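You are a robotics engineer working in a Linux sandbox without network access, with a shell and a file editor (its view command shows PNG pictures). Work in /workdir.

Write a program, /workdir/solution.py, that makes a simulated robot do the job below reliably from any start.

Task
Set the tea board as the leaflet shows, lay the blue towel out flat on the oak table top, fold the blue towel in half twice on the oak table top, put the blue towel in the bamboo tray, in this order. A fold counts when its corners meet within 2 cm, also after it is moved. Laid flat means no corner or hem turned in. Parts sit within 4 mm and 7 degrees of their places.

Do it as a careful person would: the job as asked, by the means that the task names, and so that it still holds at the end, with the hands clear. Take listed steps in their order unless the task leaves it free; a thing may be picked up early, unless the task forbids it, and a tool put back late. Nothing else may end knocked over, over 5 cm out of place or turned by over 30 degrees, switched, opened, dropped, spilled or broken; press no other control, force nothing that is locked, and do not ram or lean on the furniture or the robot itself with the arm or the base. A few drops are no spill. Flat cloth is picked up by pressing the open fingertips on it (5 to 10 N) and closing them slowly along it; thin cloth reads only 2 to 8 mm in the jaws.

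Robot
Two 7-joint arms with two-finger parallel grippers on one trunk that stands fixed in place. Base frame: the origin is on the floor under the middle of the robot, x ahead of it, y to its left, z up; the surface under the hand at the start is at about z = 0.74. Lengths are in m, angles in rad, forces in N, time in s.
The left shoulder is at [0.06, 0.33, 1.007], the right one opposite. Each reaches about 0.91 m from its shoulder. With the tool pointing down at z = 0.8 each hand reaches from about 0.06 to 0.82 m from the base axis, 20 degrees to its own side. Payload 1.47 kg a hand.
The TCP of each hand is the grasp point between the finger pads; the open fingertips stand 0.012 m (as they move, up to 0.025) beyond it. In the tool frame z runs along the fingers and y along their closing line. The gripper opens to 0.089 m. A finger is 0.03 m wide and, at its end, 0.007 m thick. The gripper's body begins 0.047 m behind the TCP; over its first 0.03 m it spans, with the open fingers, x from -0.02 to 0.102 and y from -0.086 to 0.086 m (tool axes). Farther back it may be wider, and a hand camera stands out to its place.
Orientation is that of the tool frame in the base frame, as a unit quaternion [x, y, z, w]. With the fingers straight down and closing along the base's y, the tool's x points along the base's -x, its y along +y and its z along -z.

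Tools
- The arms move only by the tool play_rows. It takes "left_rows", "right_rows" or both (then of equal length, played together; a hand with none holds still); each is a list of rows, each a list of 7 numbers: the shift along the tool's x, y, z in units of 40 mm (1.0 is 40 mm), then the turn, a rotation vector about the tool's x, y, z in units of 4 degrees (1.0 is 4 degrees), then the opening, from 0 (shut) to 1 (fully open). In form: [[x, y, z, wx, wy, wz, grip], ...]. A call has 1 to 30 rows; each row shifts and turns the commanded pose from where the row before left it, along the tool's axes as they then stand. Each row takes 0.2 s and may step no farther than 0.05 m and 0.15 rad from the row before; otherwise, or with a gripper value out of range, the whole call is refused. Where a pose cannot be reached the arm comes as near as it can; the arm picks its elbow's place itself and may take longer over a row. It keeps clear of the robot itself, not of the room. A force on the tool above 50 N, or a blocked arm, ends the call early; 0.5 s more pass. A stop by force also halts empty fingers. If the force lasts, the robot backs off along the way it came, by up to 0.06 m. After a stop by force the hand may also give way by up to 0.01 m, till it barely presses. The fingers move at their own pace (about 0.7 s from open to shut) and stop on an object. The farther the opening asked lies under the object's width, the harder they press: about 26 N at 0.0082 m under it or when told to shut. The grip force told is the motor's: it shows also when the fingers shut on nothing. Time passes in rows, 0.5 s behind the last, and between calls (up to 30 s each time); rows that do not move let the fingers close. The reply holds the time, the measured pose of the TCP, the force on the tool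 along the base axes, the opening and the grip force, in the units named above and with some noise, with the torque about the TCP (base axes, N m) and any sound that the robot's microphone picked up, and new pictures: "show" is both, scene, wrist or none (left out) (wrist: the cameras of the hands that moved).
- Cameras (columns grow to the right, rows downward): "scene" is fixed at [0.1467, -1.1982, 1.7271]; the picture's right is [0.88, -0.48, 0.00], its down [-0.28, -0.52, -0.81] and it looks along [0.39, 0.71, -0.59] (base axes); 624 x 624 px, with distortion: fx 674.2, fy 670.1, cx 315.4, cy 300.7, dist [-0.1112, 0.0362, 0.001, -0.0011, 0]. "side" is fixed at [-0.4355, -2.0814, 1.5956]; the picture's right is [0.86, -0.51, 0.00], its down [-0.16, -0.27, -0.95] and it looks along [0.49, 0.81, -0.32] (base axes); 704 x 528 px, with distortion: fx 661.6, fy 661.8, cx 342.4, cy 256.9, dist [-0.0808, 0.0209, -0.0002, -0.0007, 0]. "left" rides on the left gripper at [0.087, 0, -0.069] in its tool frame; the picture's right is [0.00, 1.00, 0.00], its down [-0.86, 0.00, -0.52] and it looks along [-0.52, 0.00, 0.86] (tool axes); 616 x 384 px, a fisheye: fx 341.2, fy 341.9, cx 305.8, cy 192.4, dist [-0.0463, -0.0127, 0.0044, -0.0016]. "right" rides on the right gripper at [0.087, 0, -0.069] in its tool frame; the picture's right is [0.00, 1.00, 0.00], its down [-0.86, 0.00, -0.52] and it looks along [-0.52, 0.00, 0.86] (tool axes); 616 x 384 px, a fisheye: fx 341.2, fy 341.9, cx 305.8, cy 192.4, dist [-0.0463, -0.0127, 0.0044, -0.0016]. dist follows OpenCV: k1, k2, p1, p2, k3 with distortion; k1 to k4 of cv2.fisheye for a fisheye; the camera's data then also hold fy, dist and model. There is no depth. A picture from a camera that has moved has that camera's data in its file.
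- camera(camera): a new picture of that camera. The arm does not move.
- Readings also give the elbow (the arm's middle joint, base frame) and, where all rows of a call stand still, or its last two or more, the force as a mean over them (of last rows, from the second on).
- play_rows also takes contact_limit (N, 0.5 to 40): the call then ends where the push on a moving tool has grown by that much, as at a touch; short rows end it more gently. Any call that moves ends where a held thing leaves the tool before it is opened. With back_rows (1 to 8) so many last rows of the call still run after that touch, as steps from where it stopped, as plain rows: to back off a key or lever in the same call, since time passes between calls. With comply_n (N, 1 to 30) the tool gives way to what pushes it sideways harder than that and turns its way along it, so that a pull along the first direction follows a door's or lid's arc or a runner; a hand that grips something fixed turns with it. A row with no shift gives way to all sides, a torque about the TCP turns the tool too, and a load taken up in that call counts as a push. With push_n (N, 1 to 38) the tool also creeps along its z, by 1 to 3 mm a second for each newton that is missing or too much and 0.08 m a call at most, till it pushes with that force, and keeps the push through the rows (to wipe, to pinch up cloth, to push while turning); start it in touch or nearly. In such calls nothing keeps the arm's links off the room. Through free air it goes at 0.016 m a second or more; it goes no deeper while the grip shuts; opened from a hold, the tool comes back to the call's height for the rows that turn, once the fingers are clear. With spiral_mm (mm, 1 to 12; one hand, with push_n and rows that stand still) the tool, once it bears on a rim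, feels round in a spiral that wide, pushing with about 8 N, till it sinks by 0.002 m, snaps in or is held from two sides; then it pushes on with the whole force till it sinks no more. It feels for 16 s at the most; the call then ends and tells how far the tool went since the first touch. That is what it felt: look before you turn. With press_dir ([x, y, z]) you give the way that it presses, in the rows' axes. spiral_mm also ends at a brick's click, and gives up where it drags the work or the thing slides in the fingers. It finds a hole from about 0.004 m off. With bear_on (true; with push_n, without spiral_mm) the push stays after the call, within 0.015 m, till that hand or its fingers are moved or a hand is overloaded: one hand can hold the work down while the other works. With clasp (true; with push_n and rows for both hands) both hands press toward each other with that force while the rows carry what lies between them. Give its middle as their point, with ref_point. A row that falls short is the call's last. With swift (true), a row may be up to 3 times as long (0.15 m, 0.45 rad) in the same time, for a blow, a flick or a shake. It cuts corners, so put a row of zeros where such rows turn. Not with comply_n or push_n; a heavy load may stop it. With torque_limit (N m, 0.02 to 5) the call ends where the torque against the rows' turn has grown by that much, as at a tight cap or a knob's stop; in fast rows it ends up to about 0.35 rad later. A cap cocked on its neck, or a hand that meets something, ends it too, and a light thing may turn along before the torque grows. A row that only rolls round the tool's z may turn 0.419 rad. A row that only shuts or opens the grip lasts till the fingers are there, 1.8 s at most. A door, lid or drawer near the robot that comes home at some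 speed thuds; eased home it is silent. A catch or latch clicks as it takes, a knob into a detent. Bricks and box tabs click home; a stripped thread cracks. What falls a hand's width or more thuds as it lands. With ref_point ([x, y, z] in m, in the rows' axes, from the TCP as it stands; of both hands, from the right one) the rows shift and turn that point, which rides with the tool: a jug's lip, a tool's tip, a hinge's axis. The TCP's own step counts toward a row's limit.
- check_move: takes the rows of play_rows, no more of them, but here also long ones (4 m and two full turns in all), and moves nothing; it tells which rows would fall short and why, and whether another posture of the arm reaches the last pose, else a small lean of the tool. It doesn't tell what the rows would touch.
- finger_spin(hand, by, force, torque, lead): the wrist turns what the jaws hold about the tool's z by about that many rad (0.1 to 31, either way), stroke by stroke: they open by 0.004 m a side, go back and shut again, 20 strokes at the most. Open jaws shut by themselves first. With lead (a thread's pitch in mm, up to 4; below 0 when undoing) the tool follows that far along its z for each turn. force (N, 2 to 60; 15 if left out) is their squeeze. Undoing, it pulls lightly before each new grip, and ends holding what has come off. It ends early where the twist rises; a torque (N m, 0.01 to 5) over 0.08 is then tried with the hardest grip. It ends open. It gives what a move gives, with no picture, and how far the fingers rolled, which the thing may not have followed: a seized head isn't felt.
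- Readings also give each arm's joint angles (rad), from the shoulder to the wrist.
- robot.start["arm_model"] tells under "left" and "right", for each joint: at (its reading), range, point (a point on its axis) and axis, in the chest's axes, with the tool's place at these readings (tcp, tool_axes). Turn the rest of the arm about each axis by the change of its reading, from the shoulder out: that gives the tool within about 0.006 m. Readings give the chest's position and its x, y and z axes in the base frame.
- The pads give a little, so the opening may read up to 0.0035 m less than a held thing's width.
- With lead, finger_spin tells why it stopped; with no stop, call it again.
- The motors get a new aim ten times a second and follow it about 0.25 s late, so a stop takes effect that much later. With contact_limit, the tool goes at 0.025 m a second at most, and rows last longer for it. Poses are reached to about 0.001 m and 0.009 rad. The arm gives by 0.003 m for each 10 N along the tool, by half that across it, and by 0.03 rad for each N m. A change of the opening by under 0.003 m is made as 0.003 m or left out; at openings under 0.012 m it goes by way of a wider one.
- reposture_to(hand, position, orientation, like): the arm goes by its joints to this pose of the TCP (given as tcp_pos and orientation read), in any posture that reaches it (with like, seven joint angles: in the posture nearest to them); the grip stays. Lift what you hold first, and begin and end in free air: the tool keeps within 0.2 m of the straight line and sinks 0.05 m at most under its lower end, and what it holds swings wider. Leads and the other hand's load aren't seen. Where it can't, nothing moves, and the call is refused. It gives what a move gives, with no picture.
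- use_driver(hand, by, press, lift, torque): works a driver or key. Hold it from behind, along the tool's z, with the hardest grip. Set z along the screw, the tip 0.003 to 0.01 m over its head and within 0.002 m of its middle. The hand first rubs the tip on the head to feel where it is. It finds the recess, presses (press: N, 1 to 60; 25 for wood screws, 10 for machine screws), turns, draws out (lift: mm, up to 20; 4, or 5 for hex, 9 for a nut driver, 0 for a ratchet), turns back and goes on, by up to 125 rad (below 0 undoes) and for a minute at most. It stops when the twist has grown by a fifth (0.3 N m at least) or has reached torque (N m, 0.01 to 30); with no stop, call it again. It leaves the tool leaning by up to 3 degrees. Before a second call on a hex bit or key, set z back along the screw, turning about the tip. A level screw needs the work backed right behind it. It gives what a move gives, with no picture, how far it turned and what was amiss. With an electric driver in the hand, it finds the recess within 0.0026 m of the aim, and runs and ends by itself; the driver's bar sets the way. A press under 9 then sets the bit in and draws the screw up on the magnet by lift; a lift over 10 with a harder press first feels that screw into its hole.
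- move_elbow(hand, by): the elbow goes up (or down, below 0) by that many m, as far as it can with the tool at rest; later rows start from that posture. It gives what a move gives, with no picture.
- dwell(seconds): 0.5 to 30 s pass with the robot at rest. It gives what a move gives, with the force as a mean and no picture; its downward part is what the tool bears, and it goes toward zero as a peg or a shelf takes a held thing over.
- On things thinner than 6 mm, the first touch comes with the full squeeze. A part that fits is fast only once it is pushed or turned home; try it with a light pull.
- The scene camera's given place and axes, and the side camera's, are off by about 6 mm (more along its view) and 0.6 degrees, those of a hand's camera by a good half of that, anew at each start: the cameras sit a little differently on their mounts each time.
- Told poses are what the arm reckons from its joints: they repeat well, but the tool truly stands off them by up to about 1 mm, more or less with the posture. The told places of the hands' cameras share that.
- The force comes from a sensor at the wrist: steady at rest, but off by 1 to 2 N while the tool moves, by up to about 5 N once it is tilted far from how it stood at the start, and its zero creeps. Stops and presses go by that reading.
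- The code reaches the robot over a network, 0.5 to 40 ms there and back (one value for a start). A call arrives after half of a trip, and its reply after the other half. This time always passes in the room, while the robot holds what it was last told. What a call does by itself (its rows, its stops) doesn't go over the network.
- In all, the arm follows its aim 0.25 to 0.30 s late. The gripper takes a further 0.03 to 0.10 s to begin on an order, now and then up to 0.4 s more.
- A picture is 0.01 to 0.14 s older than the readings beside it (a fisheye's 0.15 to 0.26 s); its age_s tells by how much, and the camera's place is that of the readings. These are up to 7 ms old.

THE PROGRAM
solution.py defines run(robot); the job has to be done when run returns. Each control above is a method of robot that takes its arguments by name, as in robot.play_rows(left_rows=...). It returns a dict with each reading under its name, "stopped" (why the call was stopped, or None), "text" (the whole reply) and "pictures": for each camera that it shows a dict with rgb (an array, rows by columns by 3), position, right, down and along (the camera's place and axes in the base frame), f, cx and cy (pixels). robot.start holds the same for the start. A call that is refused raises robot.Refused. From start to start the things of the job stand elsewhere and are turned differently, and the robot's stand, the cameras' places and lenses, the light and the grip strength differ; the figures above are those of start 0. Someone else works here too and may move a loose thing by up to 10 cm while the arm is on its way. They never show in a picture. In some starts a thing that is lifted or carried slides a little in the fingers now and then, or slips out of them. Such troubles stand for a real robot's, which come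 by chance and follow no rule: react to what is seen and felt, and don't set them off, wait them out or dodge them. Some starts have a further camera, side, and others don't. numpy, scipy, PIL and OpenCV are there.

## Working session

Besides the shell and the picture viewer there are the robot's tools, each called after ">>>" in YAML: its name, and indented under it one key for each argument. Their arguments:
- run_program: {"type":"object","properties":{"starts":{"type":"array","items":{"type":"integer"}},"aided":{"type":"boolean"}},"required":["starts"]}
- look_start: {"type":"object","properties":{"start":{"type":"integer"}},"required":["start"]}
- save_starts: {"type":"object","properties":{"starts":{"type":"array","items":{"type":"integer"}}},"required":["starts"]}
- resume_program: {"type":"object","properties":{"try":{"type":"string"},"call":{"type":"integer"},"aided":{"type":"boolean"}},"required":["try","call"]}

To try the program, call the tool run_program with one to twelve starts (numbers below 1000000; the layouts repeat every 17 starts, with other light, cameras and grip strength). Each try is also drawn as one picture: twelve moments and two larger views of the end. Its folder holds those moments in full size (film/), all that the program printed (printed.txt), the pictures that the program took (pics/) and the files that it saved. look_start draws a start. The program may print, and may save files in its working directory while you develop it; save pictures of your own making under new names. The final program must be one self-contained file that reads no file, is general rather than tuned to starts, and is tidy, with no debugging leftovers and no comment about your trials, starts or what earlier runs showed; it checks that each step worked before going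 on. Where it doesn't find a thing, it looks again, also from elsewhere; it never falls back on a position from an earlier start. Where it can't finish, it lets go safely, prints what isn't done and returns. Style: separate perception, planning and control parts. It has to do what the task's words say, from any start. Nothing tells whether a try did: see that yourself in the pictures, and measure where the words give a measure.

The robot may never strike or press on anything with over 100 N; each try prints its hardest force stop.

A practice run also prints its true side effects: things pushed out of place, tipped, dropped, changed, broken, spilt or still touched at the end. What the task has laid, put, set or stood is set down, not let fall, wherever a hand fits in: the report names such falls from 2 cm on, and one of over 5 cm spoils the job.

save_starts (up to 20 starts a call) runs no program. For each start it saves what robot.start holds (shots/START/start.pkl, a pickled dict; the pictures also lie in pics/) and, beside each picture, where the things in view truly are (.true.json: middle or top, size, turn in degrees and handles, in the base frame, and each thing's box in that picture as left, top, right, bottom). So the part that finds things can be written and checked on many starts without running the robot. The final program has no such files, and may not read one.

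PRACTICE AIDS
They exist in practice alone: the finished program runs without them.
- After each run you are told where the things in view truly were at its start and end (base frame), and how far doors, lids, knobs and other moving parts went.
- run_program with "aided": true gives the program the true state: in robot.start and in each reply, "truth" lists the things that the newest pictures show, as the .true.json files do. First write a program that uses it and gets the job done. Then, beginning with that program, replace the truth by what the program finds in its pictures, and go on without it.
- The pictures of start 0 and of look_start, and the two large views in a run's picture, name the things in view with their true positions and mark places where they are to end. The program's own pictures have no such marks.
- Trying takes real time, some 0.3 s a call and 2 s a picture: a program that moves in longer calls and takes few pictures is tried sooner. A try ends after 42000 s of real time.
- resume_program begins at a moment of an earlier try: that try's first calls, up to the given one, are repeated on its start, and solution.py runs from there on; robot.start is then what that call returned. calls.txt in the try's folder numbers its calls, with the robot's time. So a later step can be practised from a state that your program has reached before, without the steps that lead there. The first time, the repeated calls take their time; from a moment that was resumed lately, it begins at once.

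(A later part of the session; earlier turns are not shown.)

View /tmp/a.png

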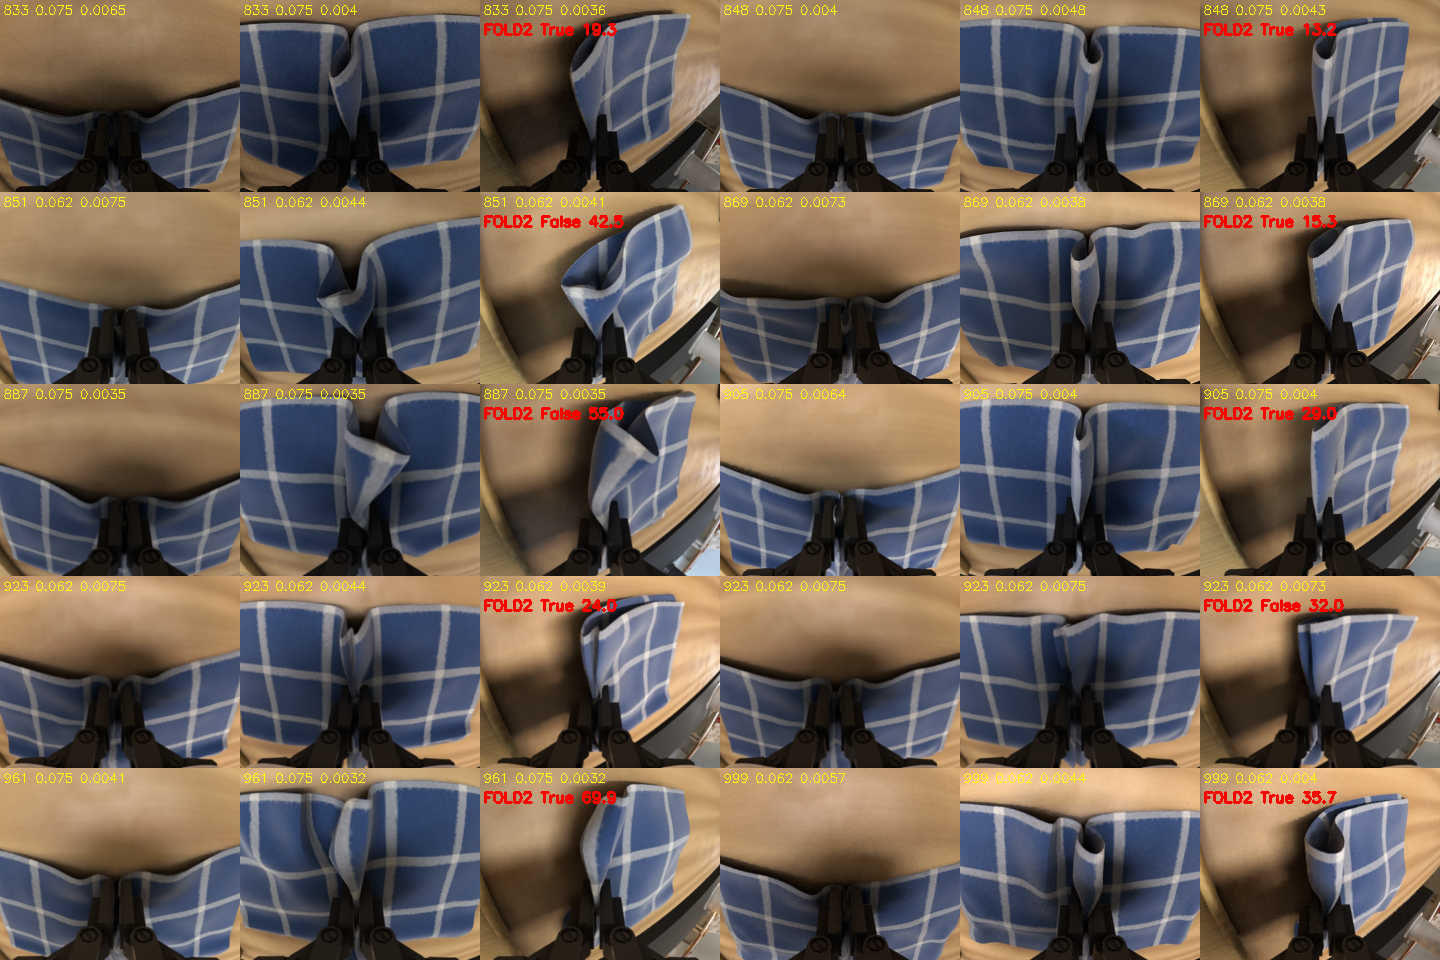

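```bash
cd /workdir; wc -l parts/*.py dev/*.py
```

```text
    16 parts/00_head.py
    87 parts/10_geometry.py
    72 parts/20_view.py
   275 parts/22_tea_sight.py
    90 parts/24_table_sight.py
    61 parts/25_tray_sight.py
   190 parts/26_cloth_sight.py
   168 parts/40_plan.py
   417 parts/44_cloth_plan.py
   136 parts/50_control.py
    70 parts/60_station.py
   294 parts/70_tea.py
   156 parts/75_cloth_hands.py
   229 parts/80_towel.py
    24 dev/ana13.py
    31 dev/base0.py
    23 dev/cam.py
    36 dev/cfeat.py
    10 dev/close.py
    25 dev/dbg.py
    21 dev/ears.py
    37 dev/exp1.py
     9 dev/exp10.py
    17 dev/exp11.py
     9 dev/exp12.py
    26 dev/exp13.py
    41 dev/exp14.py
    72 dev/exp15.py
    44 dev/exp16.py
    33 dev/exp17.py
    54 dev/exp18.py
    59 dev/exp19.py
    10 dev/exp2.py
    53 dev/exp20.py
    56 dev/exp21.py
    56 dev/exp22.py
    25 dev/exp3.py
    41 dev/exp4.py
   179 dev/exp5.py
   240 dev/exp6.py
    33 dev/exp7.py
    55 dev/exp8.py
    31 dev/exp9.py
    17 dev/folds.py
    24 dev/frames.py
    22 dev/held.py
    20 dev/hems.py
    16 dev/jumps.py
    19 dev/kites.py
    14 dev/lays.py
    46 dev/lib.py
    16 dev/maps.py
    77 dev/mock.py
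    13 dev/mont.py
    13 dev/moves.py
    18 dev/plaid.py
    31 dev/plancheck.py
    13 dev/stage.py
    38 dev/states.py
    17 dev/sum.py
    14 dev/tags.py
    16 dev/tr.py
   114 dev/wrap.py
  4169 total
```

```bash
cd /workdir; cat parts/80_towel.py
```

```text
# ---------------------------------------------------------------- the job: the towel

class Towel:
    """Spreads the towel, folds it twice and lays it in the tray. The right hand does the looking."""

    LOOKOUTS = ((0.42, 0.16), (0.4, -0.2), (0.3, 0.2), (0.55, 0.1), (0.45, -0.45))
    PATIENCE = 70           # how often the towel is taken up before it is folded as it lies
    STROKES = 2

    def __init__(self, station, tea):
        self.station, self.arms, self.tea, self.z = station, station.arms, tea, station.z
        self.hands = ClothHands(station)
        self.cloth = self.tray = self.around = None
        self.place = tea.towel[:, :2].mean(0) if len(tea.towel) else np.array(self.LOOKOUTS[0])
        self.barred = []            # hands and the places that they have failed to get to
        self.spine = 0.0            # the way that the first fold faces
        self.open_side = 0.0        # and the way that the towel's own corners lie in the folded towel
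        self.wall = self.stower = self.stow_yaw = None
        self.takes = self.misses = 0

    def run(self):
        self.look()
        while True:
            self.spread()
            if self.fold_once() and self.fold_again() and self.stow():
                return
            if self.takes >= self.PATIENCE:
                raise Unfinished("the towel is not folded in the tray")
            self.loosen()

    def leeway(self, least):
        """What the checks let pass; it doubles over the last third of the patience."""
        return least * np.interp(self.takes / self.PATIENCE, (0.67, 1.0), (1.0, 2.0))

    # -- looking

    def view_of(self, place):
        """A picture from high over a place, with the left hand out of it."""
        out = place - SHOULDER["right"][:2]
        slope = 1.6 * max(0.0, norm(out) - 0.72)
        pose = looking_at(at(place - 0.07 * unit(out), self.z), 0.45, angle_of(out) - math.pi, 0.6 + slope)
        aside = np.array([0.36, np.clip(place[1] + 0.36, 0.45, 0.65), self.z + 0.28])
        self.station.travel({"right": pose, "left": Pose(aside, allowed_yaw("left", aside, self.arms.pose("left").yaw))},
                            {"right": MAX_OPENING}, rest=2, ceiling=0.15)
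        view = self.station.view("right")
        self.station.table.add(view, self.z)
        return view

    def find_tray(self):
        for place in ([] if self.tray is None else [self.tray.middle]) + [np.array(place) for place in self.LOOKOUTS]:
            found = find_tray(self.view_of(place), self.z)
            if found:
                self.tray = found
                return
        raise Unfinished("the tray was not found")

    def look(self, height=0.0):
        """Finds the towel, whose edges are at some height; the tray and the free room are brought up to date as well."""
        lookouts = iter(self.LOOKOUTS)
        for _ in range(len(self.LOOKOUTS) + 3):
            view = self.view_of(self.place)
            cloth = Cloth(view, self.z + height, self.place)
            moved, self.place = norm(cloth.middle - self.place), cloth.middle
            if cloth.whole or (cloth.found and moved < 0.02):
                break
            if not cloth.found:
                self.place = np.array(next(lookouts, self.LOOKOUTS[0]))
        if not cloth.found:
            raise Unfinished("the towel was not found")
        if self.tray is None or fit_tray(view, self.tray, self.z).quality < 0.6:
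            self.tray = find_tray(view, self.z) or self.tray
        if self.tray is None:
            self.find_tray()
        self.station.table.add_under(cloth.grid[cloth.mask][::5])
        self.tea.towel = np.zeros((0, 3))
        self.cloth = cloth
        self.around = Surroundings(self.station.table, self.tea.board, self.tray, self.tea.clutter(), self.z, self.barred)

    def still_there(self, grasp):
        """Whether a hand, over its hold, sees the towel where it was. Only the right camera's seat is known well."""
        hand = max(grasp.holds)
        radius, leeway = (0.14, 0.008) if self.cloth.frame else (0.06, 0.018)
        moved = self.cloth.moved(self.station.view(hand), grasp.holds[hand].point, radius, self.z)
        print("    moved", hand, round(moved * 1000, 1), round(leeway * 1000))
        return moved < max(leeway, 0.014 * (hand == "left")) + 0.003 * self.misses

    # -- handling

    def take(self, grasp):
        """Pinches the towel; if that fails, looks at it again."""
        self.takes += 1
        if not self.hands.approach(grasp):
            self.barred += [(hand, hold.point) for hand, hold in grasp.holds.items()]
        elif self.still_there(grasp):
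            if self.hands.pinch(grasp):
                self.misses, self.barred = 0, []
                return True
            self.hands.let_go()
        self.misses += 1
        self.look()
        return False

    def hang_and_lay(self, grasp, lay, speed):
        """Lays the held towel down, still holding it. True if it went as planned."""
        hands = self.hands
        if not hands.hang(lay, grasp.turn, speed):
            return False
        if len(hands.hands) == 2:
            hands.stretch(SIDE - 0.02)
        return hands.holding() == hands.hands and hands.lay_down(lay, speed)

    def put_down(self, lay):
        """Lets go of the towel, after bringing it down on the table if it is not there yet."""
        hands = self.hands
        if len(hands.holding()) == 1 < len(hands.hands):
            hands.hands = hands.holding()
            empty = OTHER[hands.hands[0]]
            self.station.travel({empty: self.station.home(empty, hands.ASIDE)})
            if hands.middle()[2] > self.z + 0.2:
                lay = plan_tip_lay(self.around, hands.hands[0]) or lay
                hands.lay_down(lay, 0.2)
        hands.set_down(lay.middle)
        self.place = lay.middle
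        hands.let_go(lay.way)

    def lay_anew(self, *planners):
        """Hangs the towel up and lays it down as the first planner that finds a way says."""
        depth = 0.036 + 0.012 * (self.misses % 3)
        plan = next(filter(None, (planner(self.cloth, self.around, self.hands.yaws(), depth) for planner in planners)), None)
        if plan is None:
            raise Unfinished("the towel lies where it cannot be taken")
        grasp, lay = plan
        if not self.take(grasp):
            return False
        self.place = lay.middle
        if not (self.hang_and_lay(grasp, lay, speed=0.2) and self.hands.tip_over(lay.way)):
            self.put_down(lay)
        self.look()
        return True

    def smooth(self, leeway):
        """Makes one stroke, as that may shift the towel; False if there is none to make."""
        for stroke in corner_strokes(self.cloth.frame, leeway):
            grasp = plan_stroke(stroke, self.around, self.hands.yaws())
            if grasp and self.hands.approach(grasp, shut=True):
                self.hands.smooth(grasp)
                self.look()
                return True
        return False

    # -- the steps

    def unfolding(self):
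        """The planner for a towel in layers; each time it is asked for, it tries another side."""
        planner = partial(plan_unfold, self.open_side)
        self.open_side += 2.0
        return planner

    def spread(self):
        """Lays the towel anew until it lies open, then smooths it. Where that gets no further,
        it is hung from one tip."""
        best, stalled, strokes = 0.0, 0.0, 0
        while not self.cloth.is_flat(self.leeway(0.0075)):
            cloth = self.cloth
            if cloth.is_open() and strokes < self.STROKES and self.smooth(self.leeway(0.0075)):
                strokes += 1
                continue
            if self.takes >= self.PATIENCE:
                raise Unfinished("the towel did not come flat")
            if not self.misses:
                stalled = 0.0 if cloth.area > best + 0.004 else stalled + np.interp(cloth.area / SIDE ** 2, (0.7, 0.9), (1.0, 0.25))
                best = max(best, cloth.area)
            planners = [plan_two_hand_spread, plan_one_hand_spread, self.unfolding()]
            if stalled >= 2 or self.misses >= 3:
                planners.insert(0, planners[1 if cloth.area > 0.55 * SIDE ** 2 or self.takes % 2 else 2])
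                best, stalled = 0.0, 0.0
            if self.lay_anew(*planners):
                strokes = 0

    def loosen(self):
        """Undoes a fold that is not good enough, or moves an open towel that could not be folded where it lay."""
        unfold = self.unfolding()
        for _ in range(3):
            if self.lay_anew(plan_two_hand_spread if self.cloth.is_open() else unfold, plan_one_hand_spread, unfold):
                return

    def fold_once(self):
        for _ in range(3):
            plan = self.cloth.is_open() and plan_first_fold(self.cloth, self.around, self.hands.yaws())
            if plan and self.take(plan[0]):
                done = self.hang_and_lay(*plan, speed=0.11)
                self.put_down(plan[1])
                self.spine, self.open_side = plan[1].way, plan[1].way + math.pi
                self.look(0.002)
                return done and self.is_folded(SIDE, SIDE / 2, 0.01)
        return False

    def fold_again(self):
        """Makes the second fold on the table, and leaves it leaning against a wall of the tray."""
        for _ in range(3):
            plan = self.is_folded(SIDE, SIDE / 2, 0.014) and plan_second_fold(self.cloth, self.spine, self.around, self.hands.yaws(), self.tray)
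            if plan and self.take(plan[0]):
                grasp, lay, self.wall = plan
                self.stower, = grasp.holds
                done = self.hang_and_lay(grasp, lay, speed=0.11) and self.hands.draw(self.wall, self.wall.way_onto(), [FOLD_LEAN] * 3)
                yaw = self.arms.pose(self.stower).yaw
                self.put_down(lay)
                self.place, self.stow_yaw = self.wall.foot - SIDE / 4 * heading(self.wall.way), yaw
                self.open_side = angle_of(-heading(self.wall.way) - heading(self.spine + grasp.turn))
                self.look(0.004)
                return done and self.is_folded(SIDE / 2, SIDE / 2, 0.013)
        return False

    def stow(self):
        hands, wall, hand = self.hands, self.wall, self.stower
        over = wall.scoop_pose(wall.way_under()[0] + self.z * UP, self.stow_yaw, wall.SCOOP_OPENING)
        done = self.station.travel({hand: over, OTHER[hand]: self.station.home(OTHER[hand], hands.ASIDE)},
                                   {hand: wall.SCOOP_OPENING}, rest=1, ceiling=0.15)
        if done:
            self.station.view(hand)
            done = hands.scoop(hand, wall) and hands.draw(wall, wall.way_in(), (0.7, 0.6, 0.5))
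            hands.let_go(wall.way)
        self.place = self.tray.middle
        self.look(TRAY_FLOOR + 0.004)
        return done and self.is_folded(SIDE / 2, SIDE / 2, 0.009) and self.tray.beyond(self.cloth.outline).max() < 0

    def is_folded(self, length, width, leeway):
        return self.cloth.misfit(length, width) < self.leeway(leeway)
```

```bash
cd /workdir; cat parts/75_cloth_hands.py
```

```text
# ---------------------------------------------------------------- control: hands on the towel

class ClothHands:
    """Pinches the towel with one hand or two, moves it by the fingertips and lets go of it."""

    EMPTY = 0.0007          # jaws that close to less than this hold nothing
    FIRM = 0.0013           # and to less than this, too little
    ASIDE = 0.22            # how far outward a hand waits that has nothing to do

    def __init__(self, station):
        self.station, self.arms, self.z = station, station.arms, station.z
        self.hands = []

    def tips(self, hand):
        pose = self.arms.pose(hand)
        return pose.p + TIP * pose.axes[:, 2]

    def middle(self):
        return np.mean([self.tips(hand) for hand in self.hands], axis=0)

    def yaws(self):
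        return {hand: self.arms.pose(hand).yaw for hand in SHOULDER}

    def holding(self):
        return [hand for hand in self.hands if self.arms.opening(hand) > self.EMPTY]

    def approach(self, grasp, shut=False):
        """Brings the hands over their holds; a hand that has none gets out of the way."""
        poses = {hand: hold.pose(grasp.yaws[hand], self.z).shifted(0.07 * UP) for hand, hold in grasp.holds.items()}
        openings = {hand: 0.0 if shut else hold.opening for hand, hold in grasp.holds.items()}
        if len(poses) == 1:
            other = OTHER[next(iter(poses))]
            return self.station.travel({**poses, other: self.station.home(other, self.ASIDE)}, openings, rest=1, ceiling=0.15)
        across = poses["left"].p - poses["right"].p
        more = unit(across) * max(0.0, 0.26 - norm(across)) / 2 + 0.055 * UP
        wide = {"left": poses["left"].shifted(more), "right": poses["right"].shifted(more * [-1, -1, 1])}
        return self.station.travel(wide, openings, ceiling=0.15) and \
            self.arms.move({hand: [within_reach(hand, pose)] for hand, pose in poses.items()}, speed=0.15, rest=1)

    def touch_down(self, poses):
        """Lowers the hands to poses in which the fingertips would be on the table; False if something is in the way."""
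        self.hands = list(poses)
        if not self.arms.move({hand: [pose.shifted(0.028 * UP)] for hand, pose in poses.items()}, speed=0.12):
            return False
        self.arms.move({hand: [pose.shifted(0.004 * UP)] for hand, pose in poses.items()}, speed=0.025, contact_limit=8)
        return all(self.arms.pose(hand).p[2] < pose.p[2] + 0.018 for hand, pose in poses.items())

    def pinch(self, grasp):
        """Presses the open fingertips down and shuts them slowly; True if every hand has cloth."""
        if not self.touch_down({hand: hold.pose(grasp.yaws[hand], self.z) for hand, hold in grasp.holds.items()}):
            return False
        hold = max(grasp.holds.values(), key=lambda hold: hold.opening)
        self.arms.jaws(dict.fromkeys(self.hands, 0.0), rows=round(hold.opening / 0.0068), before=6, after=1, push_n=hold.push)
        return all(self.FIRM < self.arms.opening(hand) and self.tips(hand)[2] < self.z + 0.018 for hand in self.hands)

    def scoop(self, hand, wall):
        """Slips the lower finger under the spine that rests on a wall, and shuts the upper one on it."""
        self.hands, yaw = [hand], self.arms.pose(hand).yaw
        way = wall.way_under() + self.z * UP
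        poses = [wall.scoop_pose(tip, yaw, wall.SCOOP_OPENING) for tip in way]
        return (self.arms.go(hand, poses[1], speed=0.08) and self.arms.go(hand, *poses[2:], speed=0.025, contact_limit=6)
                and self.arms.jaws({hand: 0.0}, rows=7, after=2, shifts={hand: wall.scoop_pose(way[-1], yaw, 0.004).p - poses[-1].p})
                and self.arms.opening(hand) > self.FIRM)

    def smooth(self, grasp):
        """Presses the shut fingertips on the cloth and opens them, which draws out a crease."""
        (hand, hold), = grasp.holds.items()
        if self.touch_down({hand: replace(hold, opening=0.0).pose(grasp.yaws[hand], self.z)}):
            self.arms.jaws({hand: hold.opening}, rows=round(hold.opening / 0.008), before=3, after=1, push_n=5)
        self.lift_off()

    def carry(self, way, turns=None, leans=None, slack=0.0, speed=0.2, **options):
        """Takes the point between the fingertips along a way; turns and leans, if given, are the
        hands' at each stop. True if it got there with the cloth in all hands."""
        paths = {}
        for hand in self.hands:
            offset, yaw = (self.tips(hand) - self.middle())[:2], self.arms.pose(hand).yaw
            paths[hand] = [fingertips_at(hand, place + at(turned(offset - slack / 2 * unit(offset), turn), 0.0), yaw + turn, lean)
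                           for place, turn, lean in zip(way, turns or [0.0] * len(way), leans or [(0, 0)] * len(way))]
        return self.arms.move(paths, speed=speed, **options) and self.holding() == self.hands

    def stretch(self, most):
        """Draws the hands apart until the cloth is taut."""
        apart = norm(self.tips("left") - self.tips("right"))
        if apart < most - 0.004:
            self.carry([self.middle()], slack=apart - most, speed=0.014, contact_limit=2.5)

    def hang(self, lay, turn, speed):
        """Lifts the cloth and turns it on the way to the start of the lay."""
        start, first = self.middle(), lay.track()[0] + self.z * UP
        high = at(lay.middle if lay.length > 0.75 * SIDE else start, first[2])
        rise = [start + 0.04 * UP, at((2 * start + high) / 3, self.z + 0.62 * (high[2] - self.z)), high]
        shares = (0.25, 0.5, 0.75, 1.0)
        return self.carry(rise + [high + share * (first - high) for share in shares],
                          [0, 0, 0] + [share * turn for share in shares], [(0, 0)] * 6 + [lay.slant],
                          slack=0.003, speed=speed, rest=2)

    def lay_down(self, lay, speed):
        return self.carry(lay.track() + self.z * UP, leans=lay.leans(), slack=0.004, speed=speed, rest=1)

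    def tip_over(self, way):
        """Lets go of an edge that was dragged along a way. It is left standing, and would be tucked
        under if pressed as it is; so the shut fingertips tip it inward first, and then draw it flat."""
        if not self.carry([at(self.middle()[:2] + 0.005 * heading(way), self.z + 0.006)], speed=0.03):
            return False
        poses = {hand: self.arms.pose(hand).shifted((self.z - self.tips(hand)[2]) * UP) for hand in self.hands}
        lines = {hand: unit(at(pose.axes[:, 1], 0.0)) for hand, pose in poses.items()}
        outs = {hand: line * np.sign(line[:2] @ heading(way)) for hand, line in lines.items()}

        def through(*stops, **options):
            self.arms.move({hand: [poses[hand].shifted(out * outs[hand] + height * UP) for out, height in stops]
                            for hand in self.hands}, **options)

        self.arms.jaws(dict.fromkeys(self.hands, 0.03), rows=2)
        through((0.0, 0.028), (0.018, 0.028), speed=0.1)
        through((0.018, 0.028), openings=dict.fromkeys(self.hands, 0.0), rest=1)
        self.seen("released")
        if self.holding():
            return False
        through((0.017, 0.021), (-0.01, 0.006), speed=0.035, rest=1)
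        self.seen("tipped")
        self.arms.jaws(dict.fromkeys(self.hands, 0.0), rows=4, before=3, push_n=4, shifts={hand: 0.022 * out for hand, out in outs.items()})
        self.lift_off()
        self.seen("flat")
        return True

    def seen(self, tag):
        pass

    def lift_off(self):
        self.arms.move({hand: [self.arms.pose(hand).shifted(0.06 * UP)] for hand in self.hands}, speed=0.1)

    def draw(self, wall, way, leans):
        """Draws the held spine along a way toward a wall of the tray, or over it."""
        return self.carry(way + self.z * UP, leans=[wall.lean(angle) for angle in leans], speed=0.08, rest=1)

    def set_down(self, place):
        """Brings held cloth down on the table as it comes, as near to a place as the arms allow."""
        for share in (1.0, 0.5, 0.0):
            here = self.middle()
            over = here + share * (at(place, min(here[2], self.z + 0.22)) - here)
            if here[2] > self.z + 0.035 and self.holding():
                self.hands = self.holding()
                self.carry([over, at(over, self.z + 0.025)], speed=0.12)

    def let_go(self, way=None):
        """Opens the jaws and lifts them, drawing them off the cloth along a way."""
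        away = np.zeros(2) if way is None else heading(way)
        self.arms.jaws(dict.fromkeys(self.hands, 0.05 if way is None else 0.03), rows=2)
        poses = {hand: self.arms.pose(hand) for hand in self.hands}
        self.arms.move({hand: [fingertips_at(hand, self.tips(hand) + by, pose.yaw, pose.lean)
                               for by in (at(0.03 * away, 0.018), at(0.035 * away, 0.07))]
                        for hand, pose in poses.items()}, speed=0.1)
        self.hands = []
```

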